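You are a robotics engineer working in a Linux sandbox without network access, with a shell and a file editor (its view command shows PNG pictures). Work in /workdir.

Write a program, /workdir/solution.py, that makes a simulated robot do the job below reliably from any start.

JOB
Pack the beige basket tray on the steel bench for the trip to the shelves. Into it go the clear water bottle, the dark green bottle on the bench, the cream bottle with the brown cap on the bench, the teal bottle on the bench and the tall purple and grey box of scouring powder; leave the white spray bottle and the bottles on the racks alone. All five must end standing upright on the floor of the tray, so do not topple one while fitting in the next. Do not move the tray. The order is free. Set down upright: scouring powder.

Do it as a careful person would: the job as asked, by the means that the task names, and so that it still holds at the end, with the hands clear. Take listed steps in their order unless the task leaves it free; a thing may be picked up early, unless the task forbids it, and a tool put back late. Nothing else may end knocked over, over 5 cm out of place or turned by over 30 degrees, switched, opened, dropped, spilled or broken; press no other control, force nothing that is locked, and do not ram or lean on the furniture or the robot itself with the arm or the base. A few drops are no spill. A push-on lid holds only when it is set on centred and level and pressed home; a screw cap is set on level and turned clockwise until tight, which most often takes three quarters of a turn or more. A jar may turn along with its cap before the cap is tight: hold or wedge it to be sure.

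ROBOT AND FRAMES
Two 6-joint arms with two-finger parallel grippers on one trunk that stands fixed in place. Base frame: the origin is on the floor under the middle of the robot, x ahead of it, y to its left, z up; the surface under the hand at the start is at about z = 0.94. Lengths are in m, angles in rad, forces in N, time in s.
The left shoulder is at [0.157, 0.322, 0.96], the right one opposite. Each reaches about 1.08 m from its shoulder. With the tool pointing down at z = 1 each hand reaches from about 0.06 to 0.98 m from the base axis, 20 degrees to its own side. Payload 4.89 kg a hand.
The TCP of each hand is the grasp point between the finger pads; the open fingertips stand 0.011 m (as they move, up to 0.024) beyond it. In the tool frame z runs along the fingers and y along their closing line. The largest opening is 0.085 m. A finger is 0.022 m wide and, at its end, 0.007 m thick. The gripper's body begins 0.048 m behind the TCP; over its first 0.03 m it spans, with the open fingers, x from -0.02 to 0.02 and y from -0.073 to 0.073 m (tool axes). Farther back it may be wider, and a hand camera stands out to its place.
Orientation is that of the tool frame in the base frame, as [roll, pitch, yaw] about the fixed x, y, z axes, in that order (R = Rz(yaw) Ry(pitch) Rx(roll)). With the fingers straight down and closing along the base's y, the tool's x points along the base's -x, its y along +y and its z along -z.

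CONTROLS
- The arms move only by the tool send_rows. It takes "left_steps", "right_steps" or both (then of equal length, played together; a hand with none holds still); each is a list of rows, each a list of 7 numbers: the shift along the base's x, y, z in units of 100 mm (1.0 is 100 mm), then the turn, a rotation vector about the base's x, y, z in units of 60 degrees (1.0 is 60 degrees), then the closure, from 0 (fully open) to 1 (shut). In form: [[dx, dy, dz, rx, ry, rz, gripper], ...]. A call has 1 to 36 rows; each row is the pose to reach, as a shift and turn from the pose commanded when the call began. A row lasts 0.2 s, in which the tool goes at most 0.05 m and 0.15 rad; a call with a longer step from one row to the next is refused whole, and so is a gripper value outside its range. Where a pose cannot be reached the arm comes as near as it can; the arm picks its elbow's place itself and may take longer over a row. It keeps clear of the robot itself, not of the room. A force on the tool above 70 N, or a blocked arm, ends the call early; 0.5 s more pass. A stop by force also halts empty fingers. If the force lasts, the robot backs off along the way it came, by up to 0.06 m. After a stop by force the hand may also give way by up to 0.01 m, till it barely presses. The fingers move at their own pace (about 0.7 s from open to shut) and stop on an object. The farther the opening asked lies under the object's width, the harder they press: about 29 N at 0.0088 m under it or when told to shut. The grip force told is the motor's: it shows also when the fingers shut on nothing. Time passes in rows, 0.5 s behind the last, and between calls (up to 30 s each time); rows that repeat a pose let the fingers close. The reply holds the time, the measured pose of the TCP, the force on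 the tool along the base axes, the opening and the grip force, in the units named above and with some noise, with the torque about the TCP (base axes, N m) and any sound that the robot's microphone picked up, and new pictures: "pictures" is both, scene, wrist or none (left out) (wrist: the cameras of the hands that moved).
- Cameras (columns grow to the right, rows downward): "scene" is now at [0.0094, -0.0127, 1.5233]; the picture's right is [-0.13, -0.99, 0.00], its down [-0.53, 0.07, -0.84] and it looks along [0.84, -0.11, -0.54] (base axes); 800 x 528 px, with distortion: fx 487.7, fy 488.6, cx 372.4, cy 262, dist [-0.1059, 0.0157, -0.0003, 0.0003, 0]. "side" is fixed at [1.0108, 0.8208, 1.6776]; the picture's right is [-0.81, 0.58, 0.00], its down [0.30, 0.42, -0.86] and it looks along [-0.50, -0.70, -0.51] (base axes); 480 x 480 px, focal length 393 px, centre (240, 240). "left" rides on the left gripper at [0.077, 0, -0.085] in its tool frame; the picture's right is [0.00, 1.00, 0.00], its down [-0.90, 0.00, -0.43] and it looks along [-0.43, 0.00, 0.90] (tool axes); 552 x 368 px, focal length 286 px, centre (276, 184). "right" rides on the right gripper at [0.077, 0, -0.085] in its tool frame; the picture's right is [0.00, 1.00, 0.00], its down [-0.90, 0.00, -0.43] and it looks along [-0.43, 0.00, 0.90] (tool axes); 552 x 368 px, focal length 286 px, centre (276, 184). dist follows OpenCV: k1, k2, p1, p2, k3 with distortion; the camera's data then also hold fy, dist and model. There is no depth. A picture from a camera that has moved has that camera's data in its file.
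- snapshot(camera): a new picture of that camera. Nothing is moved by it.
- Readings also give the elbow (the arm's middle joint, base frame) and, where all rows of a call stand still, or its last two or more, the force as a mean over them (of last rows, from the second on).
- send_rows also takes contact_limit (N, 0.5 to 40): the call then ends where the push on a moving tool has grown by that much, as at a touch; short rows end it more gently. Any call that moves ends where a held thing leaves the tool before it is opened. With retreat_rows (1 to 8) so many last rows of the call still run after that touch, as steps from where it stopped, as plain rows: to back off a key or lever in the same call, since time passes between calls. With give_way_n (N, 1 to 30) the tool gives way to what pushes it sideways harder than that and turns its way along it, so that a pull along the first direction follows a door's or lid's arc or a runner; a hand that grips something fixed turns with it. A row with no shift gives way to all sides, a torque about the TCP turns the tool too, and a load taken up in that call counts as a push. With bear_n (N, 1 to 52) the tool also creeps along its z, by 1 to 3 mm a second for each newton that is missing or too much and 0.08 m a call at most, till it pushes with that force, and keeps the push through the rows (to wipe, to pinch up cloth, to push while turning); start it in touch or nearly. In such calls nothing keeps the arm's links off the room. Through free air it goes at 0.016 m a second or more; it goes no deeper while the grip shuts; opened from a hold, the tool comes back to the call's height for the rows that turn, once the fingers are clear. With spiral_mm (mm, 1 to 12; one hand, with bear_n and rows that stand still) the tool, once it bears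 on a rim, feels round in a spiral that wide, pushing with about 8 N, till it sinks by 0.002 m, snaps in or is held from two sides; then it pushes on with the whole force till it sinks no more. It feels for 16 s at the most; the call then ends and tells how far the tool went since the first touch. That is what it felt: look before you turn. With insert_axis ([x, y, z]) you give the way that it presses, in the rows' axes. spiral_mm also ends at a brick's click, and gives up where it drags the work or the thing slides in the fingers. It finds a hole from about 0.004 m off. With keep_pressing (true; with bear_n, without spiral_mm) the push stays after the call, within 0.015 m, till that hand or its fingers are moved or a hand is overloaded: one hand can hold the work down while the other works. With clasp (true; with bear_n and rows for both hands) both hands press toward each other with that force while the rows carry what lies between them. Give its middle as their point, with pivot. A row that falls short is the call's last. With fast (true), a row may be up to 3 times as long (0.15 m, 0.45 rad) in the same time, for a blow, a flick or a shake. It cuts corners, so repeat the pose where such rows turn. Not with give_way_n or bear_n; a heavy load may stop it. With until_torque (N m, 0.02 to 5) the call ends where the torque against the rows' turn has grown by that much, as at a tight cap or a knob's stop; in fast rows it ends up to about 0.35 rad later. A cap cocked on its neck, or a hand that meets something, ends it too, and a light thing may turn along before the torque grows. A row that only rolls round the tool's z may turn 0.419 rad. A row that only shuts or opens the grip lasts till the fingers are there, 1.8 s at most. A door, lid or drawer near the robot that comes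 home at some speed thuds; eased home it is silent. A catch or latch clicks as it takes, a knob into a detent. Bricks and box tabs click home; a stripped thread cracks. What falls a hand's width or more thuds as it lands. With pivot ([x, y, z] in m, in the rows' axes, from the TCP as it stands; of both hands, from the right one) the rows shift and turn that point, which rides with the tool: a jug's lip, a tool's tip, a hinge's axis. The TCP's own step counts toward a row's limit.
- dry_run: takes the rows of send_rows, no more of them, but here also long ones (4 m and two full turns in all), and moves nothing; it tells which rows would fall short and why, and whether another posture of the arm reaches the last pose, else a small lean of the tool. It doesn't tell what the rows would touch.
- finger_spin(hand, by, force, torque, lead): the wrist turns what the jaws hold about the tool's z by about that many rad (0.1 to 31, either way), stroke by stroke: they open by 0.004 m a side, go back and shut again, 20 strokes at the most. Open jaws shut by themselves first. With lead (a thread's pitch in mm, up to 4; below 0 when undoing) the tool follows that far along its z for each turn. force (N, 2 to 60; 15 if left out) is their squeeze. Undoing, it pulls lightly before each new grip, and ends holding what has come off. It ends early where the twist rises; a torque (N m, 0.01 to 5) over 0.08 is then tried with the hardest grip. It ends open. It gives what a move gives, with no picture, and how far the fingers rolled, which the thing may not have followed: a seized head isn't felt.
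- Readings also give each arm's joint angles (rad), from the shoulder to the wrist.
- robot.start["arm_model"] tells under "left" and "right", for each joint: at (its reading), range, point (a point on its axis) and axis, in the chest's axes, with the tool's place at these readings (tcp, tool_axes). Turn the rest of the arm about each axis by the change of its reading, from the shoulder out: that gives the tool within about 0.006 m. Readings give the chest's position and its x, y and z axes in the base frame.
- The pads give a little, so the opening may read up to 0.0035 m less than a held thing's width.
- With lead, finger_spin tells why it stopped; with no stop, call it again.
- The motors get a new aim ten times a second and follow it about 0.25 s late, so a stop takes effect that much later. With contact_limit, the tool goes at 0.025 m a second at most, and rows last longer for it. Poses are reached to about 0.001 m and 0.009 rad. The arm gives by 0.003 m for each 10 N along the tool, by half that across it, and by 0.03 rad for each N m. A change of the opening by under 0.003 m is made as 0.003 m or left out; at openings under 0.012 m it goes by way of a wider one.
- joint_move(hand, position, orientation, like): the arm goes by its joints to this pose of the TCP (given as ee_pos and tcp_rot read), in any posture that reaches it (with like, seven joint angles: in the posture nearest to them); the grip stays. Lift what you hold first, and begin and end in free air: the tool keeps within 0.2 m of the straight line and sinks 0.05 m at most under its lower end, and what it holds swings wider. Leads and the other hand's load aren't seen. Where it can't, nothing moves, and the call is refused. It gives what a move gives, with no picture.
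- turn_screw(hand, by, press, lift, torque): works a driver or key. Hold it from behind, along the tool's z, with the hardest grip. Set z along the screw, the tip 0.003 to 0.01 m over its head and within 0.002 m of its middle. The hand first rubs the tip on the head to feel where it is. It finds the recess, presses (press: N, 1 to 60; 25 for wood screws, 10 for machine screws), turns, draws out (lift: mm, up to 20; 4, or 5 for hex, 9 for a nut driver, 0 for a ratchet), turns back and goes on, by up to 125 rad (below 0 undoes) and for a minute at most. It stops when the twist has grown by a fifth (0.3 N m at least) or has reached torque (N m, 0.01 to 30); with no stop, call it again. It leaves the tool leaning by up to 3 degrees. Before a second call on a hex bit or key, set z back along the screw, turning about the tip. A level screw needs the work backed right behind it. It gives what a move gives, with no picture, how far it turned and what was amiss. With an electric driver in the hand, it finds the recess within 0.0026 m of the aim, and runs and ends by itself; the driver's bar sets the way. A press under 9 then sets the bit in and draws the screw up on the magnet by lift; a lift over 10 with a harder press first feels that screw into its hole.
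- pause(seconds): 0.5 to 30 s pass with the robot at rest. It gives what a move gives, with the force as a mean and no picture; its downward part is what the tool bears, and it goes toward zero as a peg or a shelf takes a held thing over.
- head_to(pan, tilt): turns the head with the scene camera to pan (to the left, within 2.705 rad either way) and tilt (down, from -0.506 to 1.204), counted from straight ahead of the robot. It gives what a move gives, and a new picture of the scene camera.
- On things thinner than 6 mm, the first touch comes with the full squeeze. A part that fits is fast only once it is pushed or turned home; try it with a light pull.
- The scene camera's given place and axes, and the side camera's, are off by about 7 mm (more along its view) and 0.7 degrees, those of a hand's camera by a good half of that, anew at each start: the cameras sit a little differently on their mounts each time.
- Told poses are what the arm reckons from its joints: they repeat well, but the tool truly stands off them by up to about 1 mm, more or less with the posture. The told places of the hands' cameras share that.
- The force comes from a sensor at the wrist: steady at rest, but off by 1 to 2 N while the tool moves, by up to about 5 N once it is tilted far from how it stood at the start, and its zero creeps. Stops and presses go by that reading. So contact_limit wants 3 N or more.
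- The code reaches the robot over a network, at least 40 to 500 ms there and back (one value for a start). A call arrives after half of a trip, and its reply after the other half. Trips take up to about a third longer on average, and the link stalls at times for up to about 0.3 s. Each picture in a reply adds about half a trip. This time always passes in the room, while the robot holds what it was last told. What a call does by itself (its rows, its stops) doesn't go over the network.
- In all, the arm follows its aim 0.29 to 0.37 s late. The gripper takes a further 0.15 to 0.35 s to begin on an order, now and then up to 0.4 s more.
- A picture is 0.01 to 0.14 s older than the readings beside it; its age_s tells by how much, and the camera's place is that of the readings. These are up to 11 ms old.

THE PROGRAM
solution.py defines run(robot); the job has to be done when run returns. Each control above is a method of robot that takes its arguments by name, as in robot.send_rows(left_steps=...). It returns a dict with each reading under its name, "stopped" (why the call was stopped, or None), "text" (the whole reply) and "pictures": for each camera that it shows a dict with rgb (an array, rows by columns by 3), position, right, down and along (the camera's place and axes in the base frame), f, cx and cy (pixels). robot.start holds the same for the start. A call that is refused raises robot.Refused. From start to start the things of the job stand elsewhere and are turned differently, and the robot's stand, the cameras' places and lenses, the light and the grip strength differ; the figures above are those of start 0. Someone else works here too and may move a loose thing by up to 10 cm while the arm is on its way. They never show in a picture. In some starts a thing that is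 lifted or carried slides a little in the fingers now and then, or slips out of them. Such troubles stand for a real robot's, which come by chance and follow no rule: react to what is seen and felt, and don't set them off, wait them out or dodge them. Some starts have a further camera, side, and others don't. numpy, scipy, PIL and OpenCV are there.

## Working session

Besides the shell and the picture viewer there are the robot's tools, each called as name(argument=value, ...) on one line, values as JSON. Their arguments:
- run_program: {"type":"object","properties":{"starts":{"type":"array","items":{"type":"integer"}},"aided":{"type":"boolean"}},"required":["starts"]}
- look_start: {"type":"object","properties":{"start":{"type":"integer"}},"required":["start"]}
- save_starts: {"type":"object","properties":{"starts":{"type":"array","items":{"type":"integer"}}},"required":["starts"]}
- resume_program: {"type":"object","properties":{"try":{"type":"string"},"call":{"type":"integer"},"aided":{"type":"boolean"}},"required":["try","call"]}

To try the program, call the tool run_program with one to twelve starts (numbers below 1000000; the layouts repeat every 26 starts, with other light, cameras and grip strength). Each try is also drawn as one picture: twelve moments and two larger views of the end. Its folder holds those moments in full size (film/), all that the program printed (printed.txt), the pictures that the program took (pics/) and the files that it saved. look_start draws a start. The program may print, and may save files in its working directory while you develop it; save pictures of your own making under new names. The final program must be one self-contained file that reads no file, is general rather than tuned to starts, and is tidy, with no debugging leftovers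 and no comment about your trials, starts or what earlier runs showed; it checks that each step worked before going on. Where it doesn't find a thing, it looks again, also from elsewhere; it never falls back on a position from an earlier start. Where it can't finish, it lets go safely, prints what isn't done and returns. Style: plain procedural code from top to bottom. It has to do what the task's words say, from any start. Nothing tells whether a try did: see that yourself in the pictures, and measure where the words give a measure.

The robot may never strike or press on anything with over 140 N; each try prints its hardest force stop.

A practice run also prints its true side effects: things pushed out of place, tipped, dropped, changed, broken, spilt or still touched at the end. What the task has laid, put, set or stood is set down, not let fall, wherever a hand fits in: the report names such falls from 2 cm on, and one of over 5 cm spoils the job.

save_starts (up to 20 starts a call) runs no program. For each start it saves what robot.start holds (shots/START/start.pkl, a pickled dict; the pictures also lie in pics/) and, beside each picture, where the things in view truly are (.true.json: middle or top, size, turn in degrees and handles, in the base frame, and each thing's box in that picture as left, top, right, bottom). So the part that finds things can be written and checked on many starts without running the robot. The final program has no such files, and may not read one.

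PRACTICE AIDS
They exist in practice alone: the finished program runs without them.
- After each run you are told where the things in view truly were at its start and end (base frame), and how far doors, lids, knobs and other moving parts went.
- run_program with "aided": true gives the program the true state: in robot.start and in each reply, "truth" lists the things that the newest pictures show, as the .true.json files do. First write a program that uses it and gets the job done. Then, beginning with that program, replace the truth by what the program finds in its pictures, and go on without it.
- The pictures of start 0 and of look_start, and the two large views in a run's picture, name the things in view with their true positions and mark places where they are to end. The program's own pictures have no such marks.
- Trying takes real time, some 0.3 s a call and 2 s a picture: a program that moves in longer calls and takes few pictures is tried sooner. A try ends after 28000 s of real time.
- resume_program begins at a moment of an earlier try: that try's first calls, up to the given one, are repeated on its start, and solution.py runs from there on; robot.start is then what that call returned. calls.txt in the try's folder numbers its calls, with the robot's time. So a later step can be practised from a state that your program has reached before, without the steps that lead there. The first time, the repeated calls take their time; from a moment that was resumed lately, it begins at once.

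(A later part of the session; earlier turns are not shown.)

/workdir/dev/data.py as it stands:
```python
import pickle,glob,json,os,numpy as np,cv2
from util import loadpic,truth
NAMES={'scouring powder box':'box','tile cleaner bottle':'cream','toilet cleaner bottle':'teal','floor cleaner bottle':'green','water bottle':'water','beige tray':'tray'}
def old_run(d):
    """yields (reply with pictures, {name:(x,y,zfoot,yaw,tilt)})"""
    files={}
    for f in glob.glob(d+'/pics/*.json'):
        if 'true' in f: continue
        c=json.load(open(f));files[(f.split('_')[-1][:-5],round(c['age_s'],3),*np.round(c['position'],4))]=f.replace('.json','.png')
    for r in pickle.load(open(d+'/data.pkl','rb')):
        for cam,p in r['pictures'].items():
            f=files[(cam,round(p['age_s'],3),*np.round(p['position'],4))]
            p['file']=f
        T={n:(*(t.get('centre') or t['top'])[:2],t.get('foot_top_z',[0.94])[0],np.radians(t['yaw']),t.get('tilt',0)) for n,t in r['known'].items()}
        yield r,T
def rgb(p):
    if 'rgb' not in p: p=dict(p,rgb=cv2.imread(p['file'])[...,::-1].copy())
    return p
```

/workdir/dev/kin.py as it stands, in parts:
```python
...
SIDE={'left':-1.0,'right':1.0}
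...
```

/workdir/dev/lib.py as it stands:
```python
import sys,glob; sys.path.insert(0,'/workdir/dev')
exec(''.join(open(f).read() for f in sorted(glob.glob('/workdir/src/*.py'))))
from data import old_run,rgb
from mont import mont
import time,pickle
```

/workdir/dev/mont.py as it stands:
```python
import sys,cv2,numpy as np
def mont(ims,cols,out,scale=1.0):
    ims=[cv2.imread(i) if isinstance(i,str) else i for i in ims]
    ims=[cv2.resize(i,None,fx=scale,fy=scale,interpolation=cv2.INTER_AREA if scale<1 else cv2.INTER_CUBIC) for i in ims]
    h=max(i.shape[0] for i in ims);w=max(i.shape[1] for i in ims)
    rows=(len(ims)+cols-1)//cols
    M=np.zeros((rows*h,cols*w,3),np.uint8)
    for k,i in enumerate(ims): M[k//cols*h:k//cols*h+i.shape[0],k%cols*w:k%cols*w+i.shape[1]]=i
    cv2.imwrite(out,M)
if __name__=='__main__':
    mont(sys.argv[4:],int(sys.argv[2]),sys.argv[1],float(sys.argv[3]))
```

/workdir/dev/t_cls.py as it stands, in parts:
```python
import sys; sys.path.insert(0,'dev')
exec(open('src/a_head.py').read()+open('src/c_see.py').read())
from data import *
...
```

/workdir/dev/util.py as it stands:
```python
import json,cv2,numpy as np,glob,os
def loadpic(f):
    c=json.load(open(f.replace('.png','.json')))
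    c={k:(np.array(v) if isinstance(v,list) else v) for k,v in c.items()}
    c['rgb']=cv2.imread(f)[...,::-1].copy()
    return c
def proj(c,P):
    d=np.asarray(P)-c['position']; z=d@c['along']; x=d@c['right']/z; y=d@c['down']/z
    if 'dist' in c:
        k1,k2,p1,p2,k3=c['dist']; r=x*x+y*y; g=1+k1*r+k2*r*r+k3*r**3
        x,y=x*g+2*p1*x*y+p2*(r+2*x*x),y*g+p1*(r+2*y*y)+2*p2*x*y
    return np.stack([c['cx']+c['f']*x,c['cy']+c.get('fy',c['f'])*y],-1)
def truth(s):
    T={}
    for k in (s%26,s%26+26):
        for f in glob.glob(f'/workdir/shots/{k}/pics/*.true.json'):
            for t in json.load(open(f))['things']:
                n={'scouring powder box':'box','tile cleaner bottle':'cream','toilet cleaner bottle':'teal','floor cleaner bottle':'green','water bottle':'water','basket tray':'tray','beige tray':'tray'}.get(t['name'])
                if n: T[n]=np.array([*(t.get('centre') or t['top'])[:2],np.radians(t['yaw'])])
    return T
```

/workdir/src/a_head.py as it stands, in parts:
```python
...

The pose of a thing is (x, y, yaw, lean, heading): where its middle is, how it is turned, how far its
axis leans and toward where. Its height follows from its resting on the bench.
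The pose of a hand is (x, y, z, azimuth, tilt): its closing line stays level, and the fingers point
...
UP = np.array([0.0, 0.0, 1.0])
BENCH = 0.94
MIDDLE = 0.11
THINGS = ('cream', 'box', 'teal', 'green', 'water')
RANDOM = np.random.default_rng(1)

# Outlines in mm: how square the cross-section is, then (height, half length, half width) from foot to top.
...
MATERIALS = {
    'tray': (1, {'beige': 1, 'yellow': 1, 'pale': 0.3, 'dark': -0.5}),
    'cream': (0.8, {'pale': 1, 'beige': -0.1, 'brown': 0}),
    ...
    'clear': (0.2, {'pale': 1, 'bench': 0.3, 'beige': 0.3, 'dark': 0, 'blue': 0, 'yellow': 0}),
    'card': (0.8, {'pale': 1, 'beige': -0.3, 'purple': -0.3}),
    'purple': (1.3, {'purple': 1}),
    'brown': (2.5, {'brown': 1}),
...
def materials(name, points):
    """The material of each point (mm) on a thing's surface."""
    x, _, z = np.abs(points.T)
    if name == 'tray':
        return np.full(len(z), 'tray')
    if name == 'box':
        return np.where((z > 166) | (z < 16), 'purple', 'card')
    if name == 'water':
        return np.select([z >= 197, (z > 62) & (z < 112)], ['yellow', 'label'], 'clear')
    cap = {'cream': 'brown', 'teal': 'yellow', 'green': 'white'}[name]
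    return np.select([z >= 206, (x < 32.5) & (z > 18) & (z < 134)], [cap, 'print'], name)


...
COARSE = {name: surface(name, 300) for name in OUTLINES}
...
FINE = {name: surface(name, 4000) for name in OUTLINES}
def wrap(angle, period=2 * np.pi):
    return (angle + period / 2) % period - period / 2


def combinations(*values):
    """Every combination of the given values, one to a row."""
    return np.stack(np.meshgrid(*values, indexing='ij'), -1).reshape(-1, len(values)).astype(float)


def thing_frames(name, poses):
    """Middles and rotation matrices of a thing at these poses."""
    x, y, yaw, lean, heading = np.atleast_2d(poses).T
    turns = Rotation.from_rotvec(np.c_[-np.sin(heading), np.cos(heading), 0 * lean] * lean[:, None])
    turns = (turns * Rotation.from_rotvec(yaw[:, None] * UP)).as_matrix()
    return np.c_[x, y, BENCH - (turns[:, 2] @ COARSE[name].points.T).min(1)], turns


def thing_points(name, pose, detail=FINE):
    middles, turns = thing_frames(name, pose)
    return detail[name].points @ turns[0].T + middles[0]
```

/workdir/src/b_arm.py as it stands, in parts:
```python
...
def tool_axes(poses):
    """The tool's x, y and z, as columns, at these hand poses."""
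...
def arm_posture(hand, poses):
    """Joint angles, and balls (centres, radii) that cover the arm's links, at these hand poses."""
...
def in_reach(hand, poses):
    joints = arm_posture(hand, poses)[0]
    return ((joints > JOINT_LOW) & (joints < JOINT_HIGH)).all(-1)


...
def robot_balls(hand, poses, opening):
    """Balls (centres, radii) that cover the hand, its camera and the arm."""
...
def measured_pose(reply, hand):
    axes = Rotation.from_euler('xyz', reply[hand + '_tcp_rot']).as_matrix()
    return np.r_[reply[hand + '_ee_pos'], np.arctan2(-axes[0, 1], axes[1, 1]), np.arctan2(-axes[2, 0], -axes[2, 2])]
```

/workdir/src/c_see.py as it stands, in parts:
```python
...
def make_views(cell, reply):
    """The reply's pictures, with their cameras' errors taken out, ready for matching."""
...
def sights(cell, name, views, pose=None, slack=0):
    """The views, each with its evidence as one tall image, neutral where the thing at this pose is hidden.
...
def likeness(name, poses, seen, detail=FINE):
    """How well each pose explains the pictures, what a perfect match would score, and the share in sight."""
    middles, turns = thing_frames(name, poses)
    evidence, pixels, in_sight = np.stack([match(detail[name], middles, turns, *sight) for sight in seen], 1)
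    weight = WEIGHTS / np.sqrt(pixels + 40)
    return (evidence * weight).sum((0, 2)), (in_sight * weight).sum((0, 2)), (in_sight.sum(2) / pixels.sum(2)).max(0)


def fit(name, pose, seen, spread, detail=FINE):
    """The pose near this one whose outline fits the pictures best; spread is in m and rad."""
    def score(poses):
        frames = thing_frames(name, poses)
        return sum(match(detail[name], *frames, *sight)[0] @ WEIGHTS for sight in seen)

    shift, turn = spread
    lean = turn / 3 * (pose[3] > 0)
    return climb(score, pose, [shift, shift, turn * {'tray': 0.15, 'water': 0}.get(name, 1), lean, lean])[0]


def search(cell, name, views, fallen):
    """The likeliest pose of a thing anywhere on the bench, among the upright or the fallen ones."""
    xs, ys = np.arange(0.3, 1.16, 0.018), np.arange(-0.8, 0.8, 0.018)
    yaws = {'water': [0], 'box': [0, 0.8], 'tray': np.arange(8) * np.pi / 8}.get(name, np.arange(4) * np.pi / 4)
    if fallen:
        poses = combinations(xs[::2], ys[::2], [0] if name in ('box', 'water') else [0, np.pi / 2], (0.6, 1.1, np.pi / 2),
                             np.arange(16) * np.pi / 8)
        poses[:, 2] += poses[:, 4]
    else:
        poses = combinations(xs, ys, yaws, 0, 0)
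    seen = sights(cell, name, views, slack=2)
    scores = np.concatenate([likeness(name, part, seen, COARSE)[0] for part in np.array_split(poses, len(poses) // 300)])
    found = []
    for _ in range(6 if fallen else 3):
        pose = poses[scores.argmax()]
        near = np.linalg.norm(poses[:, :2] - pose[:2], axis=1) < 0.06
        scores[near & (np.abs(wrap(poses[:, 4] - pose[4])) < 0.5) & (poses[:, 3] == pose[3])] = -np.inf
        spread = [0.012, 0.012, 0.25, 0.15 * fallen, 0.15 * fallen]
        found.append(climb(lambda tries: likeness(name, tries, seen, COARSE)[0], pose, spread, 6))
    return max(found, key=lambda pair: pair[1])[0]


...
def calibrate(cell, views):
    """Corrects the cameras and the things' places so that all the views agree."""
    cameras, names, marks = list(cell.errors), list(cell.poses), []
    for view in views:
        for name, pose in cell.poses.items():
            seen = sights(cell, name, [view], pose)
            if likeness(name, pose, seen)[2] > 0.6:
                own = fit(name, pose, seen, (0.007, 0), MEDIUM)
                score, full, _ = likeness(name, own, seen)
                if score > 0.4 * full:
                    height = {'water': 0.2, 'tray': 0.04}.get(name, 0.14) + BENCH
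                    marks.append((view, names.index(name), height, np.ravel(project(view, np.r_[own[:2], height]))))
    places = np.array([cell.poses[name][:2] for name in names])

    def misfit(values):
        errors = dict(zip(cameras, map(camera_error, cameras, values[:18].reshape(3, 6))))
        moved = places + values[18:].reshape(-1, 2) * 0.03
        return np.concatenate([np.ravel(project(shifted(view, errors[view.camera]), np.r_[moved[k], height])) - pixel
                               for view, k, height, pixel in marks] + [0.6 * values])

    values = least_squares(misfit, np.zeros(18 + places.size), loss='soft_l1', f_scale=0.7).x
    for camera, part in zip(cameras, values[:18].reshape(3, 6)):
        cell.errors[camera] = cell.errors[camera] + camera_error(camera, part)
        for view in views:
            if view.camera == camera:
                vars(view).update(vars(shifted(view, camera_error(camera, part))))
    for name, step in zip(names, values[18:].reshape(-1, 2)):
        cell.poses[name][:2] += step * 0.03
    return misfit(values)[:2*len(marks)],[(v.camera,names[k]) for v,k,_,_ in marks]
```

View /workdir/dev/m.png

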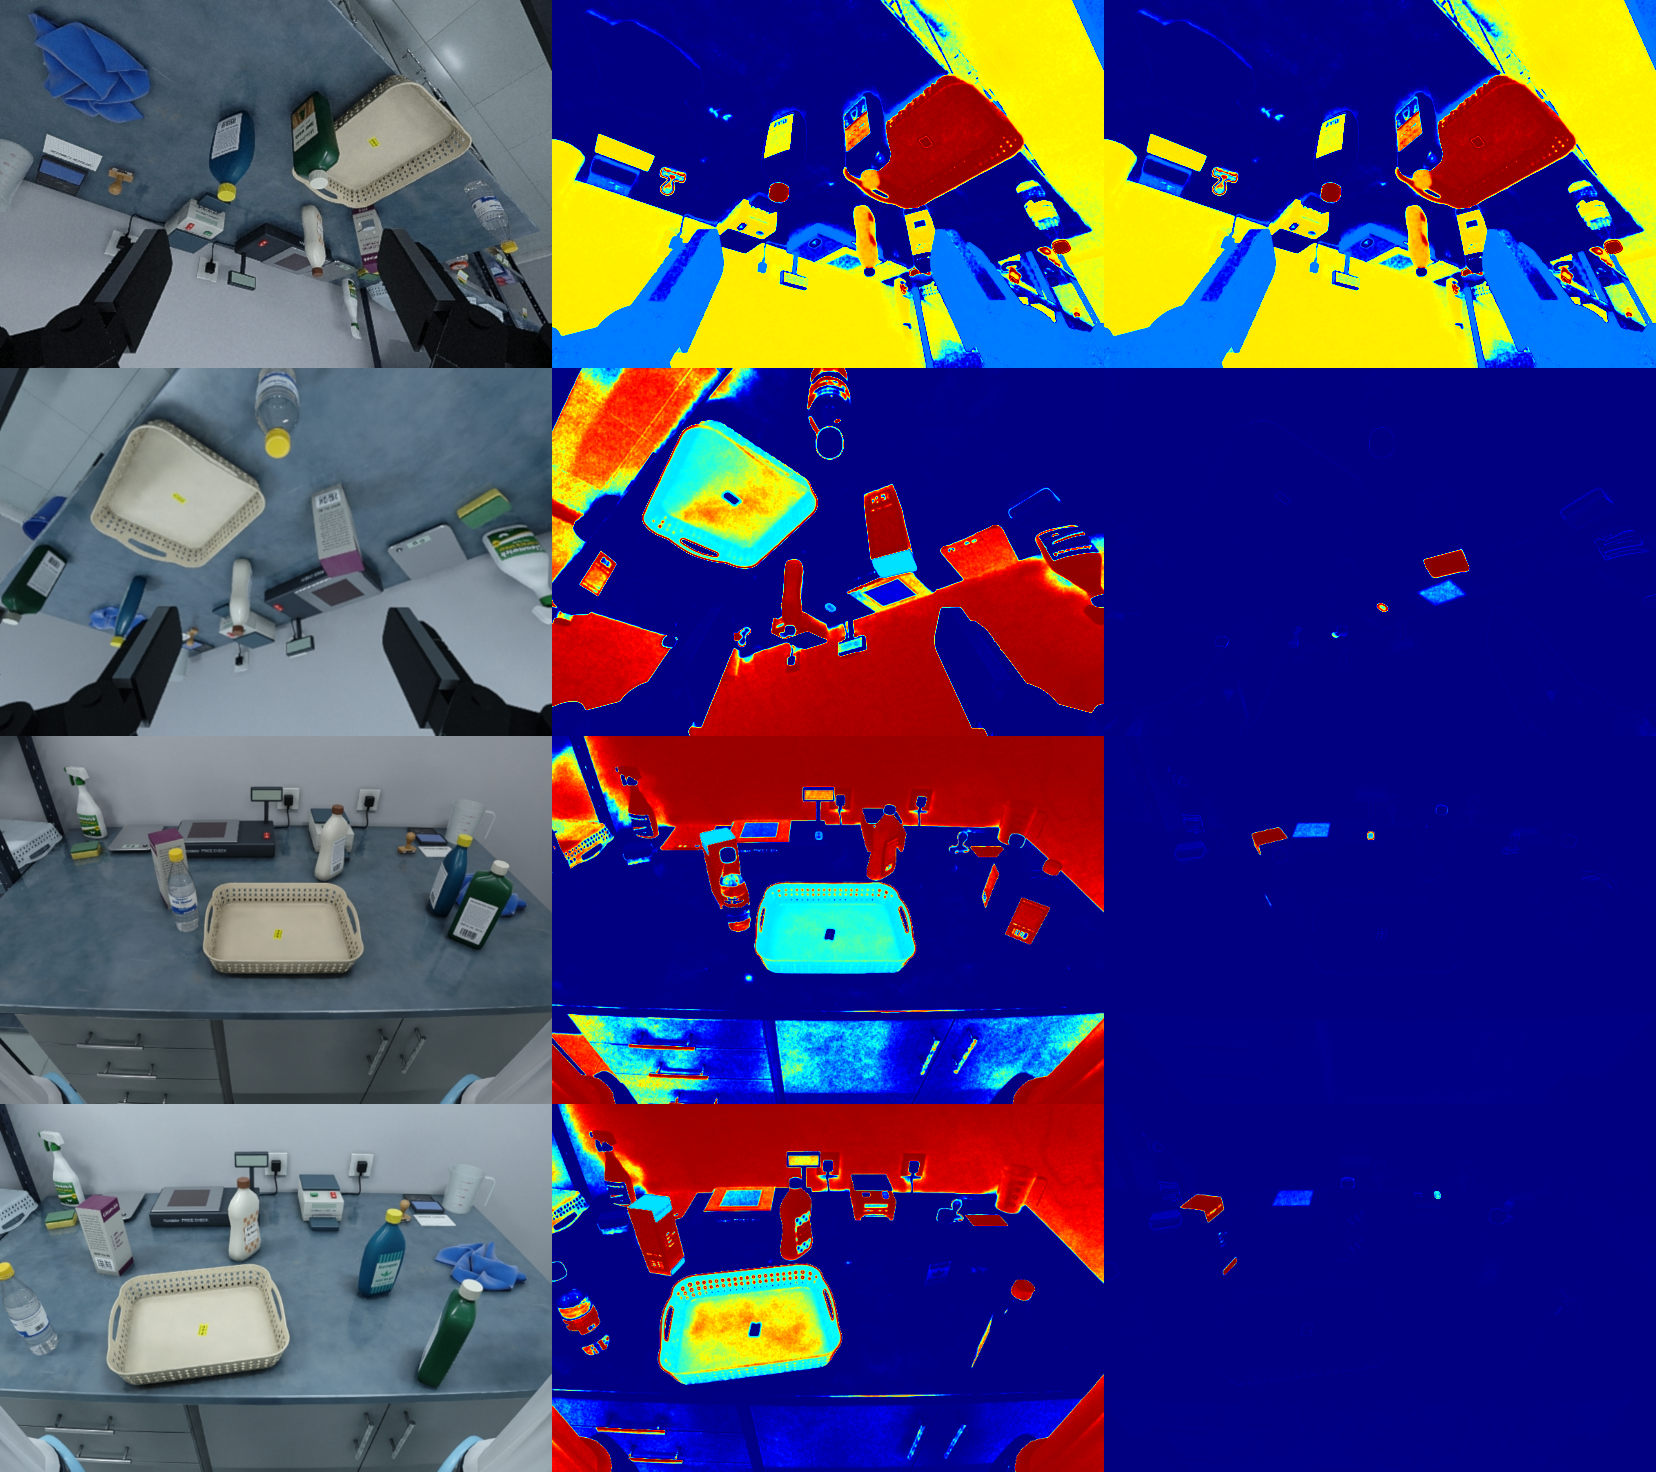

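```bash
cd /workdir; python3 - <<'E'
s=open('src/a_head.py').read()
s=s.replace("'pale': 0.3, 'dark': -0.5}","'pale': -0.2, 'dark': -0.5}")
s=s.replace("""    'card': (0.8, {'pale': 1, 'beige': -0.3, 'purple': -0.3}),
""","""    'card': (0.8, {'pale': 1, 'beige': -0.3, 'purple': -0.5}),
    'band': (1, {'purple': 1, 'pale': 0.5}),
""").replace("'purple': (1.3,","'purple': (1.5,")
s=s.replace("np.where((z > 166) | (z < 16), 'purple', 'card')","np.select([z > 199.9, (z > 166) | (z < 16)], ['purple', 'band'], 'card')")
open('src/a_head.py','w').write(s)
s=open('src/c_see.py').read()
s=s.replace("    return misfit(values)[:2*len(marks)],[(v.camera,names[k]) for v,k,_,_ in marks]\n","    return res,[(v.camera,names[k]) for v,k,_,_ in marks]\n").replace("f_scale=0.7).x\n","f_scale=0.7).x\n    res=misfit(values)[:2*len(marks)]\n")
open('src/c_see.py','w').write(s)
E
cat > dev/t_close.py <<'E'
exec(open('dev/lib.py').read())
CELLS=pickle.load(open('dev/cells.pkl','rb'))
def perr(n,p,t):
    per={'box':np.pi/2}.get(n,np.pi)
    return np.r_[(p[:2]-t[:2])*1000,0 if n=='water' else np.degrees(wrap(p[2]-t[3],per))]
S={}
for d in sys.argv[1:]:
    cell=CELLS[d]
    for r,T in old_run(d):
        for h in SIDE:
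            if h not in r['pictures'] or r[h+'_width']<0.08 or r['time']==0: continue
            pose=measured_pose(r,h)
            if pose[2]>1.3: continue
            n=min(THINGS,key=lambda n:np.hypot(*(np.array(T[n][:2])-pose[:2])))
            if T[n][4]>2 or T[n][2]>0.945: continue
            cell.poses={k:np.array([t[0],t[1],t[3],0,0]) for k,t in T.items()}
            r['pictures']={h:rgb(r['pictures'][h])};v=make_views(cell,r)
            p0=cell.poses[n]+np.r_[RANDOM.normal(size=3)*[.003,.003,.05],0,0]
            seen=sights(cell,n,v,p0);p=fit(n,p0,seen,(0.004,0.1));k=likeness(n,p,seen);e=perr(n,p,T[n])
            c,s=np.cos(pose[3]),np.sin(pose[3]);e=np.array([e[0]*c+e[1]*s,-e[0]*s+e[1]*c,e[2],k[0][0]/k[1][0],k[2][0]])
            S.setdefault((n,'hover' if pose[2]>(1.16 if n=='box' else 1.19) else 'at'),[]).append(e)
for k,e in sorted(S.items()):
    e=np.array(e);print(k,len(e),'mean',np.round(e.mean(0),2),'std',np.round(e.std(0),2),'max',np.round(abs(e).max(0)[:3],1),'qmin',np.round(e.min(0)[3:],2))
E
python3 dev/t_fit.py runs/005_* runs/007_* | cut -c1-200; python3 dev/t_close.py runs/005_*
```

```text
005_start10 8.7 13.3 n27 0.34 box 1,-0,-0 q0.74 | cream 1,1,-0 q0.64 | teal -1,0,-1 q0.69 | green -1,1,0 q0.65 | water 1,0,0 q0.69 | tray -1,0,-0 q0.66
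005_start11 7.8 10.6 n25 0.25 box 3,-2,-1 q0.81 | cream 4,-1,2 q0.58 | teal 1,-1,-1 q0.75 | green 2,0,1 q0.64 | water 1,-2,0 q0.79 | tray 3,-1,0 q0.87
005_start13 7.0 9.6 n25 0.23 box -0,3,-0 q0.76 | cream -1,3,1 q0.64 | teal -1,2,-0 q0.66 | green -1,2,-2 q0.73 | water -1,3,0 q0.68 | tray -2,2,-0 q0.66
005_start14 7.2 8.7 n22 0.20 box -0,-1,-1 q0.79 | cream -1,-0,0 q0.58 | teal -1,-1,1 q0.79 | green -1,-2,-1 q0.69 | water -1,0,0 q0.76 | tray -2,-3,1 q0.82
005_start15 5.0 9.0 n25 0.21 box 1,1,0 q0.77 | cream 2,2,-1 q0.67 | teal 2,0,-0 q0.79 | green 1,0,-0 q0.73 | water 1,2,0 q0.66 | tray 2,2,-1 q0.60
005_start16 7.3 9.1 n20 0.22 box -2,-1,-3 q0.82 | cream -3,-1,0 q0.66 | teal -5,0,1 q0.72 | green -2,0,0 q0.64 | water -2,-0,0 q0.68 | tray -5,-0,1 q0.77
005_start3 7.4 9.9 n22 0.25 box 2,-2,-2 q0.83 | cream -1,-1,4 q0.66 | teal -3,-2,-2 q0.71 | green -1,-2,-1 q0.64 | water 1,-2,0 q0.77 | tray 0,-2,-1 q0.84
005_start33 7.0 9.5 n23 0.25 box -2,-1,-2 q0.78 | cream -2,-0,-0 q0.66 | teal -3,-0,-1 q0.71 | green -2,-0,2 q0.68 | water -1,1,0 q0.67 | tray -2,-0,0 q0.67
005_start4 6.9 8.7 n19 0.22 box -1,-3,1 q0.73 | cream -2,-1,-1 q0.66 | teal -3,-2,-0 q0.79 | green -1,-1,1 q0.71 | water -2,-3,0 q0.73 | tray -0,-3,0 q0.81
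005_start59 6.6 8.9 n22 0.13 box 3,-1,-2 q0.80 | cream 3,-1,1 q0.65 | teal 0,-2,-1 q0.76 | green 1,-2,1 q0.64 | water 1,-1,0 q0.75 | tray 1,-1,-0 q0.86
005_start8 6.8 9.6 n25 0.14 box 1,-1,-1 q0.81 | cream 2,-0,4 q0.71 | teal 1,-0,1 q0.80 | green 1,1,1 q0.72 | water 0,-0,0 q0.77 | tray -0,-1,-0 q0.83
005_start9 6.9 9.7 n21 0.16 box -1,-0,0 q0.78 | cream -3,0,3 q0.68 | teal -1,1,0 q0.75 | green -1,1,0 q0.61 | water -1,-2,0 q0.68 | tray -1,-1,-1 q0.62
007_start59 6.7 10.0 n21 0.11 box 3,-4,-1 q0.81 | cream 2,-3,1 q0.74 | teal -1,-3,-1 q0.76 | green -1,-2,-0 q0.70 | water 0,-5,0 q0.75 | tray 1,-3,0 q0.84
007_start7 7.4 9.7 n19 0.12 box 1,2,-2 q0.81 | cream 1,2,-0 q0.79 | teal -1,1,1 q0.74 | green -1,0,-1 q0.74 | water 1,1,0 q0.72 | tray 0,1,-0 q0.70
007_start8 7.1 9.6 n22 0.22 box 1,-3,-1 q0.82 | cream 5,-1,2 q0.80 | teal 1,-0,0 q0.82 | green 1,-0,0 q0.68 | water 1,-2,0 q0.79 | tray 1,-2,1 q0.82
007_start9 5.9 7.8 n19 0.17 box -0,-1,0 q0.80 | cream -3,-2,2 q0.74 | teal -3,1,-0 q0.73 | green -2,-0,1 q0.67 | water -1,-3,0 q0.67 | tray -1,-2,-1 q0.65
[[5.4, 4.8, 7.2], [6.5, 4.6, 10.5], [6.0, 3.7, 6.0], [4.8, 4.1, 5.8], [2.6, 3.2, 0.0], [3.9, 4.4, 1.9]]
[[1.7, 2.3, 7.2], [2.7, 1.9, 10.5], [2.2, 1.8, 6.0], [1.7, 1.7, 5.8], [1.0, 2.2, 0.0], [1.8, 2.1, 1.9]]
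[[1.7, 1.9, 1.3], [2.6, 1.5, 1.9], [2.1, 1.3, 0.9], [1.2, 1.3, 0.9], [1.1, 2.1, 0.0], [1.9, 1.7, 0.6]]
[[0.6, -0.9, -0.8], [0.2, -0.3, 1.2], [-1.2, -0.4, -0.3], [-0.4, -0.3, 0.1], [-0.1, -0.8, 0.0], [-0.5, -0.8, -0.1]]
left [ 0.4  0.2  0.6  0.5 -0.1  0.6] [2.7 1.7 3.5 3.1 3.8 4.6]
right [ 0.4  1.4  0.1 -0.6  3.1 -0.3] [2.7 2.3 3.8 6.7 3.9 3.4]
scene [-1.3 -0.6 -0.3 -1.9  2.3  0.9] [3.  3.5 6.3 5.2 6.2 7.9]
('box', 'at') 12 mean [-0.67 -1.85 -2.39  0.7   0.8 ] std [4.18 2.92 7.81 0.2  0.02] max [11.7  6.9 14.9] qmin [0.1  0.77]
('box', 'hover') 12 mean [-1.61 -0.09  0.48  0.87  0.8 ] std [3.2  1.01 0.9  0.05 0.02] max [5.2 2.5 2.3] qmin [0.73 0.77]
('cream', 'at') 13 mean [ 0.19 -0.56  2.87  0.64  0.48] std [2.78 1.15 8.49 0.08 0.04] max [ 5.2  2.4 14.3] qmin [0.53 0.38]
('cream', 'hover') 13 mean [ 3.19  0.06 -1.18  0.84  0.38] std [2.72 0.58 5.01 0.02 0.03] max [ 9.4  1.  11.2] qmin [0.81 0.3 ]
('green', 'at') 10 mean [-0.27  0.66  1.88  0.7   0.7 ] std [2.62 1.5  3.76 0.06 0.05] max [4.8 3.3 7.3] qmin [0.62 0.62]
('green', 'hover') 22 mean [ 0.93 -0.5  -1.16  0.81  0.6 ] std [1.47 0.83 2.12 0.05 0.03] max [4.6 1.4 5.5] qmin [0.66 0.5 ]
('teal', 'at') 13 mean [1.06 0.02 0.08 0.75 0.69] std [2.38 0.68 3.1  0.06 0.03] max [6.7 2.1 9.3] qmin [0.62 0.64]
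('teal', 'hover') 13 mean [ 1.56 -0.04 -0.42  0.92  0.56] std [1.07 0.75 4.04 0.02 0.04] max [ 3.7  2.  13. ] qmin [0.87 0.5 ]
('water', 'at') 12 mean [ 2.23 -0.04  0.    0.7   0.73] std [1.05 0.73 0.   0.04 0.01] max [3.7 1.5 0. ] qmin [0.64 0.71]
('water', 'hover') 12 mean [ 1.84 -0.07  0.    0.87  0.6 ] std [1.03 0.69 0.   0.02 0.02] max [3.3 1.5 0. ] qmin [0.84 0.57]
```

```bash
cd /workdir; python3 - <<'E'
s=open('src/a_head.py').read()
s=s.replace('''The pose of a thing is (x, y, yaw, lean, heading): where its middle is, how it is turned, how far its
axis leans and toward where. Its height follows from its resting on the bench.''','''The pose of a thing is (x, y, yaw, lean, heading, rise): where its middle is, how it is turned, how far
its axis leans and toward where, and how far its lowest point is above the bench.''')
s=s.replace("x, y, yaw, lean, heading = np.atleast_2d(poses).T","x, y, yaw, lean, heading, rise = np.reshape(poses, (-1, 6)).T").replace("BENCH - (turns","BENCH + rise - (turns")
s=s.replace('''def thing_points(name, pose, detail=FINE):
    middles, turns = thing_frames(name, pose)
    return detail[name].points @ turns[0].T + middles[0]
''','''def thing_points(name, poses, detail=FINE):
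    middles, turns = thing_frames(name, poses)
    points = detail[name].points @ turns.transpose(0, 2, 1) + middles[:, None]
    return points.reshape(*np.shape(poses)[:-1], -1, 3)


def tray_margin(tray, points):
    """How far a set of points stays inside the flat part of the tray's floor, seen from above."""
    axes = np.array([[np.cos(tray[2]), -np.sin(tray[2])], [np.sin(tray[2]), np.cos(tray[2])]])
    beyond = np.abs((points[..., :2] - tray[:2]) @ axes) - TRAY_FLOOR + 0.03
    return (0.03 - np.linalg.norm(np.maximum(beyond, 0), axis=-1) - np.minimum(beyond.max(-1), 0)).min(-1)
''').replace("MIDDLE = 0.11\n","MIDDLE = 0.11\nTRAY_FLOOR = np.array([0.147, 0.117])\nFLOOR_RISE = 0.003\n")
open('src/a_head.py','w').write(s)
s=open('src/c_see.py').read()
s=s.replace("lean, lean])","lean, lean, 0])").replace("np.arange(16) * np.pi / 8)","np.arange(16) * np.pi / 8, 0)").replace("yaws, 0, 0)","yaws, 0, 0, 0)").replace("0.15 * fallen]","0.15 * fallen, 0]")
s=s.replace("    return res,[(v.camera,names[k]) for v,k,_,_ in marks]\n","").replace("    res=misfit(values)[:2*len(marks)]\n","")
open('src/c_see.py','w').write(s)
E
cat > src/d_plan.py <<'E'


# ---------------------------------------------------------------- planning

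RELEASE = {name: OPEN if name == 'box' else 0.06 for name in THINGS}
WIDTH = {name: 0.075 if name == 'box' else 0.032 for name in THINGS}
LOW_CARRY, HIGH_CARRY, CLEAR_HEIGHT = 0.11, 0.265, 1.24


def park_pose(hand):
    return np.array([0.4, -0.5 * SIDE[hand], 1.42, 0.7 * SIDE[hand], 0.3])


def obstacles(cell, without=None):
    walls = np.abs(FINE['tray'].normals[:, 2]) < 0.6
    return cKDTree(np.vstack([thing_points(name, pose)[walls if name == 'tray' else ...]
                              for name, pose in cell.poses.items() if name != without]))


def gaps(tree, centres, radii=0.0):
    """The least distance from each set of balls to the obstacles, as far as it matters."""
    radii = np.broadcast_to(radii, centres.shape[:-1])
    near = centres[..., 2] - radii < tree.maxes[2] + 0.05
    result = np.full(radii.shape, 0.05)
    result[near] = tree.query(centres[near], distance_upper_bound=0.05 + radii.max())[0] - radii[near]
    return np.minimum(result.min(-1), 0.05)


def risk(gap):
    return np.where(gap > 0.003, 30 * np.exp(-np.maximum(gap, 0) / 0.006), np.inf)


def hand_cost(hand, tree, paths, opening):
    """The cost of each sequence of hand poses: infinite where it is out of reach or touches something."""
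    cost = np.full(len(paths), np.inf)
    joints = arm_posture(hand, paths)[0]
    good = ((joints > JOINT_LOW) & (joints < JOINT_HIGH)).all((1, 2))
    if good.any():
        centres, radii = robot_balls(hand, paths[good], opening)
        above_bench = (centres[..., 2] - radii).min((1, 2)) - BENCH
        strain = 4 * np.maximum(0.6 - joints[good, :, 2], 0) + (joints[good, :, 4] - np.pi / 2) ** 2
        cost[good] = risk(gaps(tree, centres, radii).min(1)) + risk(above_bench + 0.008) / 4 + strain.max(1)
    return cost


def between(waypoints, count):
    """Poses along straight legs through the waypoints (second last axis), count to a leg."""
    legs = np.linspace(waypoints[..., :-1, :], waypoints[..., 1:, :], count + 1, axis=-2)[..., 1:, :]
    return np.concatenate([waypoints[..., :1, :], legs.reshape(*legs.shape[:-3], -1, legs.shape[-1])], -2)


def grip_poses(name, pose, azimuths, tilts):
    """Hand poses that take a bottle by its cap or the box by its top, as deep as the fingers' links allow."""
    (middle,), (turn,) = thing_frames(name, pose)
    grips = np.stack(np.broadcast_arrays(0.0, 0.0, 0.0, azimuths, tilts), -1)
    along = tool_axes(grips)[..., 2]
    if name == 'box':
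        slant = np.arccos(np.clip(-along @ turn[:, 2], 0.2, 1))
        back = 0.012 * np.sin(slant)
        height = 0.2 - (0.033 + back - 0.0375 * np.sin(slant)) / np.cos(slant)
    else:
        back, height = np.full(along.shape[:-1], 0.0095), np.full(along.shape[:-1], 0.207 if name == 'water' else 0.216)
    grips[..., :3] = middle + (height - MIDDLE)[..., None] * turn[:, 2] - back[..., None] * along
    return grips


def hover_poses(grips):
    """Where the hand stands just before it closes in on these grips, and just after it has left them."""
    poses = grips.copy()
    poses[..., :3] += 0.035 * UP - 0.07 * tool_axes(grips)[..., 2]
    return poses


def carrying(name, start, grip, poses):
    """The hand poses that bring a thing, taken at start with this grip, to these poses."""
    (middle,), (turn,) = thing_frames(name, start)
    middles, turns = thing_frames(name, poses)
    flat = poses.reshape(-1, 6)
    tilts = grip[4] + np.cos(grip[3] - start[4]) * (start[3] - flat[:, 3])
    places = middles + turns @ ((grip[:3] - middle) @ turn)
    return np.c_[places, grip[3] + flat[:, 2] - start[2], tilts].reshape(*poses.shape[:-1], 5)


def grip_options(cell, name, tree):
    """The usable grips of a thing as (cost, hand, hand pose), the best first."""
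    pose, options = cell.poses[name], []
    for hand in SIDE:
        outward = np.arctan2(pose[1] - ARM_BASE[1] * SIDE[hand], pose[0] - ARM_BASE[0])
        if pose[3] > 0:
            azimuths, tilts = combinations(outward + wrap(pose[4] - outward + np.array([0, np.pi])), np.arange(-1.2, 1.3, 0.15)).T
            upright_tilts = np.abs(tilts + np.cos(azimuths - pose[4]) * pose[3])
            cost = np.where(upright_tilts < (1.15 if name == 'box' else 1.6), upright_tilts ** 2, np.inf)
        elif name == 'box':
            azimuths, tilts = combinations(outward + wrap(pose[2] - outward + np.arange(4) * np.pi / 2), np.arange(0, 1.15, 0.1)).T
            cost = 4 * tilts
        else:
            azimuths, tilts = combinations(outward + np.arange(-5, 6) * 0.25, np.arange(0, 1.35, 0.1)).T
            cost = 2 * (tilts - 0.3) ** 2
        grips = grip_poses(name, pose, azimuths, tilts)
        paths = between(np.stack([grips, hover_poses(grips)], 1), 4)
        cost += hand_cost(hand, tree, paths, OPEN) + 0.3 * (azimuths - outward) ** 2
        if pose[3] == 0:
            lifted = grips + (0, 0, LOW_CARRY, 0, 0)
            cost[~in_reach(hand, lifted)] = np.inf
        options += [(c, hand, grip) for c, grip in zip(cost, grips) if np.isfinite(c)]
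    return sorted(options, key=lambda option: option[0])


def is_packed(cell, name):
    pose = cell.poses.get(name)
    return pose is not None and pose[3] == 0 and tray_margin(cell.poses['tray'], thing_points(name, pose, COARSE)) > -0.012


def tray_spots(cell, name, tree):
    """Good poses for a thing in the tray, with their costs; while more is to come, the corners are best."""
    tray, pose = cell.poses['tray'], cell.poses[name]
    period = np.pi / 2 if name == 'box' else np.pi
    u, v, yaw = combinations(np.arange(-11, 12) * 0.01, np.arange(-10, 11) * 0.008,
                             [0] if name == 'water' else np.arange(0, period - 0.01, np.pi / 12)).T
    spots = np.tile(pose * (0, 0, 0, 0, 1, 0) + (0, 0, 0, 0, 0, FLOOR_RISE), (len(u), 1))
    spots[:, :3] = tray[:3] + np.c_[u * np.cos(tray[2]) - v * np.sin(tray[2]), u * np.sin(tray[2]) + v * np.cos(tray[2]), yaw]
    points = thing_points(name, spots, COARSE)
    cost = risk(tray_margin(tray, points) + 0.012)
    if any(not is_packed(cell, other) for other in THINGS if other != name):
        cost += 6 * (1.6 - np.abs(u) / TRAY_FLOOR[0] - np.abs(v) / TRAY_FLOOR[1])
    usable = cost < 16
    cost[usable] += risk(gaps(tree, points[usable, ::2]))
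    areas = np.round(u / 0.075) * 10 + np.round(v / 0.06) + yaw * 1000
    order = np.flatnonzero(usable & np.isfinite(cost))
    order = order[np.argsort(cost[order])]
    order = order[np.unique(areas[order], return_index=True)[1]]
    turns = np.arange(-3, 4) * 0.4 if name == 'water' else np.arange(-1, 2) * period
    spots = np.repeat(spots[order], len(turns), axis=0)
    spots[:, 2] = pose[2] + wrap(spots[:, 2] - pose[2], period) * (name != 'water') + np.tile(turns, len(order))
    return spots, np.repeat(cost[order], len(turns))


def ending_cost(name, hand, tree, start, grip, ends):
    """The cost of letting go of the thing at each of these poses and drawing back."""
    grips = carrying(name, start, grip, ends)
    paths = between(np.stack([grips, hover_poses(grips)], 1), 3)
    return hand_cost(hand, tree, paths, RELEASE[name]) + 0.3 * (ends[:, 2] - start[2]) ** 2


def route_cost(name, hand, tree, start, grip, paths):
    """The cost of moving the held thing along each of these paths."""
    cost = hand_cost(hand, tree, carrying(name, start, grip, paths), WIDTH[name])
    good = np.isfinite(cost)
    if good.any():
        cost[good] += risk(gaps(tree, thing_points(name, paths[good], COARSE)[..., ::3, :]).min(1) - 0.003)
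    return cost + 2 * np.linalg.norm(np.diff(paths[..., :2], axis=1), axis=-1).sum(1)


def plan_carry(name, hand, tree, start, grip, spots, spot_costs):
    """The best way to the tray as (cost, waypoints of the thing): up, across or round the others, and down."""
    costs = spot_costs + ending_cost(name, hand, tree, start, grip, spots) + 2 * np.linalg.norm(spots[:, :2] - start[:2], axis=1)
    best = (np.inf, None)
    for k in np.argsort(costs)[:25]:
        if costs[k] >= best[0]:
            break
        detours = combinations((0, -0.16, -0.08, 0.08, 0.16), (0, -0.16, -0.08, 0.08, 0.16), (LOW_CARRY, HIGH_CARRY))
        routes = np.tile([start, start, (start + spots[k]) / 2, spots[k], spots[k]], (len(detours), 1, 1))
        routes[:, 2, :2] += detours[:, :2]
        routes[:, 1:4, 5] = detours[:, 2:]
        routes = routes[routes[:, 2, 0] <= max(start[0], spots[k, 0]) + 0.1]
        cost = costs[k] - 2 * np.linalg.norm(spots[k, :2] - start[:2]) + 4 * (routes[:, 1, 5] > LOW_CARRY)
        cost += route_cost(name, hand, tree, start, grip, between(routes[:, 1:4], 9))
        if cost.min() < best[0]:
            best = (cost.min(), routes[cost.argmin()])
    return best


def plan_raise(cell, name, hand, tree, grip):
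    """The best way to stand a fallen thing up on its foot, as (cost, poses of the thing along the way)."""
    start = cell.poses[name]
    ahead = np.array([np.cos(start[4]), np.sin(start[4])])
    along, aside, turn = combinations(np.arange(-0.15, 0.11, 0.03), (-0.04, 0, 0.04), np.arange(-3, 4) * 0.45).T
    ends = np.c_[start[:2] + along[:, None] * ahead + aside[:, None] * (-ahead[1], ahead[0]),
                 start[2] + turn, 0 * turn, start[4] + turn, 0 * turn]
    points = thing_points(name, ends, COARSE)
    ends[tray_margin(cell.poses['tray'], points) > 0, 5] = FLOOR_RISE
    costs = ending_cost(name, hand, tree, start, grip, ends) + risk(gaps(tree, points[:, ::2]))
    costs += 12 * np.hypot(along + MIDDLE * np.sin(start[3]), aside) + 100 * np.maximum(0.42 - ends[:, 0], 0)
    order = np.argsort(costs)[:25]
    share = np.linspace(0, 1, 13)[:, None]
    paths = start + (ends[order, None] - start) * np.where(np.isin(np.arange(6), (3, 5)), share, share ** 2)
    paths[:, 1:, 5] += 0.004
    costs = costs[order] + route_cost(name, hand, tree, start, grip, paths[:, 4:]) \
        + hand_cost(hand, tree, carrying(name, start, grip, paths[:, :4]), WIDTH[name])
    return costs.min(), np.vstack([paths[costs.argmin()], ends[order[costs.argmin()]]])


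def plan_move(cell, name, options=None):
    """The best way to handle a thing next: into the tray if it stands, onto its foot if it doesn't."""
    tree, start = obstacles(cell, name), cell.poses[name]
    options = options or grip_options(cell, name, tree)
    spots = tray_spots(cell, name, tree) if start[3] == 0 else None
    best, tried = SimpleNamespace(cost=np.inf), []
    for cost, hand, grip in options:
        if cost >= best.cost or len(tried) >= 10:
            break
        if spots and any(h == hand and np.abs(g[3:] - grip[3:]).max() < 0.26 for h, g in tried):
            continue
        tried.append((hand, grip))
        more, path = plan_carry(name, hand, tree, start, grip, *spots) if spots else plan_raise(cell, name, hand, tree, grip)
        if cost + more < best.cost:
            best = SimpleNamespace(cost=cost + more, name=name, hand=hand, start=start.copy(), grip=grip, path=path)
    return best


def plan_transit(cell, hand, goal):
    """Waypoints that bring the empty hand to this pose over the things, or None."""
    start = cell.hands[hand]
    rises = combinations((0, 0.08, -0.08), (0, 0.08, 0.16, -0.08), (0, 0.3, -0.3))
    routes = np.tile([start, start, (start + goal) / 2, goal, goal], (len(rises), 1, 1))
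    routes[:, 1:4, 2] = np.maximum(routes[:, 1:4, 2], CLEAR_HEIGHT - 0.02)
    routes[:, 2, [0, 2, 4]] += rises
    paths = between(routes, 8)
    costs = hand_cost(hand, obstacles(cell), paths[:, 9:], OPEN) + np.abs(rises) @ (5, 5, 1)
    return routes[costs.argmin(), 1:] if np.isfinite(costs.min()) else None
E
cat > dev/t_plan.py <<'E'
exec(open('dev/lib.py').read())
from util import truth
ims=[]
def draw(cell,plans):
    im=np.full((300,400,3),255,'u1');px=lambda p:np.int32(np.c_[200-p[...,1]*280,330-p[...,0]*280])
    col={'box':(160,0,160),'cream':(60,120,200),'teal':(160,140,0),'green':(0,120,0),'water':(255,80,0),'tray':(0,0,0)}
    for n,p in cell.poses.items(): cv2.polylines(im,[cv2.convexHull(px(thing_points(n,p)))],True,col[n],1)
    for k,p in enumerate(plans):
        cv2.fillConvexPoly(im,cv2.convexHull(px(thing_points(p.name,p.start))),col[p.name])
        cv2.polylines(im,[px(p.path)],False,col[p.name],3 if p.path[1,5]>0.2 else 1)
        cv2.putText(im,f'{k}{p.hand[0]} t{p.grip[4]:.1f} c{p.cost:.0f}',tuple(px(p.start[None])[0]+[-30,-14]),0,0.35,(0,0,0))
    return im
for s in map(int,sys.argv[1:]):
    cell=SimpleNamespace(poses={n:np.r_[t,0,0,0] for n,t in truth(s).items()},hands={h:park_pose(h) for h in SIDE})
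    t0=time.time();plans=[];txt=''
    while True:
        todo=[n for n in THINGS if not is_packed(cell,n)]
        if not todo: break
        P=[]
        for n in todo:
            P.append(plan_move(cell,n))
            if P[-1].cost<12: break
        p=min(P,key=lambda p:p.cost)
        if not np.isfinite(p.cost): txt+=' FAIL '+str(todo);break
        tr=plan_transit(cell,p.hand,hover_poses(p.grip))
        end=p.path[-1];g=gaps(obstacles(cell,p.name),thing_points(p.name,end));m=tray_margin(cell.poses['tray'],thing_points(p.name,end))
        cell.poses[p.name]=end;plans.append(p)
        cell.hands[p.hand]=hover_poses(carrying(p.name,p.start,p.grip,end));tr2=plan_transit(cell,p.hand,park_pose(p.hand));cell.hands[p.hand]=park_pose(p.hand)
        txt+=f" {p.name[:2]}{p.hand[0].upper()} c{p.cost:.0f} g{g*1000:.0f} m{m*1000:.0f}{' HI' if p.path[1,5]>.2 else ''}{' NOTR' if tr is None or tr2 is None else ''} |"
    print(s,f'{time.time()-t0:.0f}s',txt,flush=True);ims.append(draw(cell,plans))
mont(ims,4,'dev/m.png')
E
python3 dev/t_plan.py 0 1 2 3 4 5 6 7 8 9 10 11
```

```text
0 19s  crL c5 g31 m14 | boL c7 g33 m18 | teR c4 g33 m15 | grR c4 g27 m13 | waR c2 g31 m53 |
1 42s  crL c5 g31 m14 | boL c4 g33 m19 | teR c5 g33 m15 | grR c4 g29 m14 | waL c6 g31 m69 HI |
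2 61s  crR c5 g29 m12 | boL c5 g33 m19 | teR c8 g37 m18 HI | grR c9 g30 m16 HI | waL c4 g21 m37 |
3 34s  crR c4 g30 m14 | boL c4 g33 m19 | teR c5 g33 m15 | grR c3 g27 m13 | waL c6 g34 m85 HI |
4 32s  crR c5 g28 m12 | boL c7 g33 m18 | teR c4 g30 m12 | grR c4 g28 m13 | waL c5 g35 m53 HI |
5 43s  crR c5 g31 m14 | boL c6 g33 m18 | teR c5 g36 m18 | grR c5 g27 m13 | waL c6 g31 m53 HI |
6 28s  crL c6 g30 m14 | boL c4 g33 m19 | teR c5 g33 m15 | waL c4 g28 m13 | FAIL ['green']
7 31s  crL c5 g30 m14 | boL c5 g33 m19 | teR c4 g36 m18 | grR c3 g27 m13 | waL c1 g30 m29 |
8 42s  crR c5 g30 m13 | boL c4 g33 m19 | teR c4 g37 m18 | grR c4 g27 m13 | waL c5 g29 m85 HI |
9 67s  crR c4 g30 m14 | boL c4 g33 m18 | teR c7 g30 m14 | grR c8 g28 m14 HI | waR c6 g43 m29 HI |
10 42s  crL c5 g31 m14 | boL c8 g33 m18 | teR c5 g30 m10 | grR c8 g29 m16 | waL c1 g34 m29 |
11 25s  crL c5 g28 m12 | boL c5 g33 m19 | teR c4 g36 m18 | grR c3 g27 m13 | waL c6 g32 m77 HI |
```

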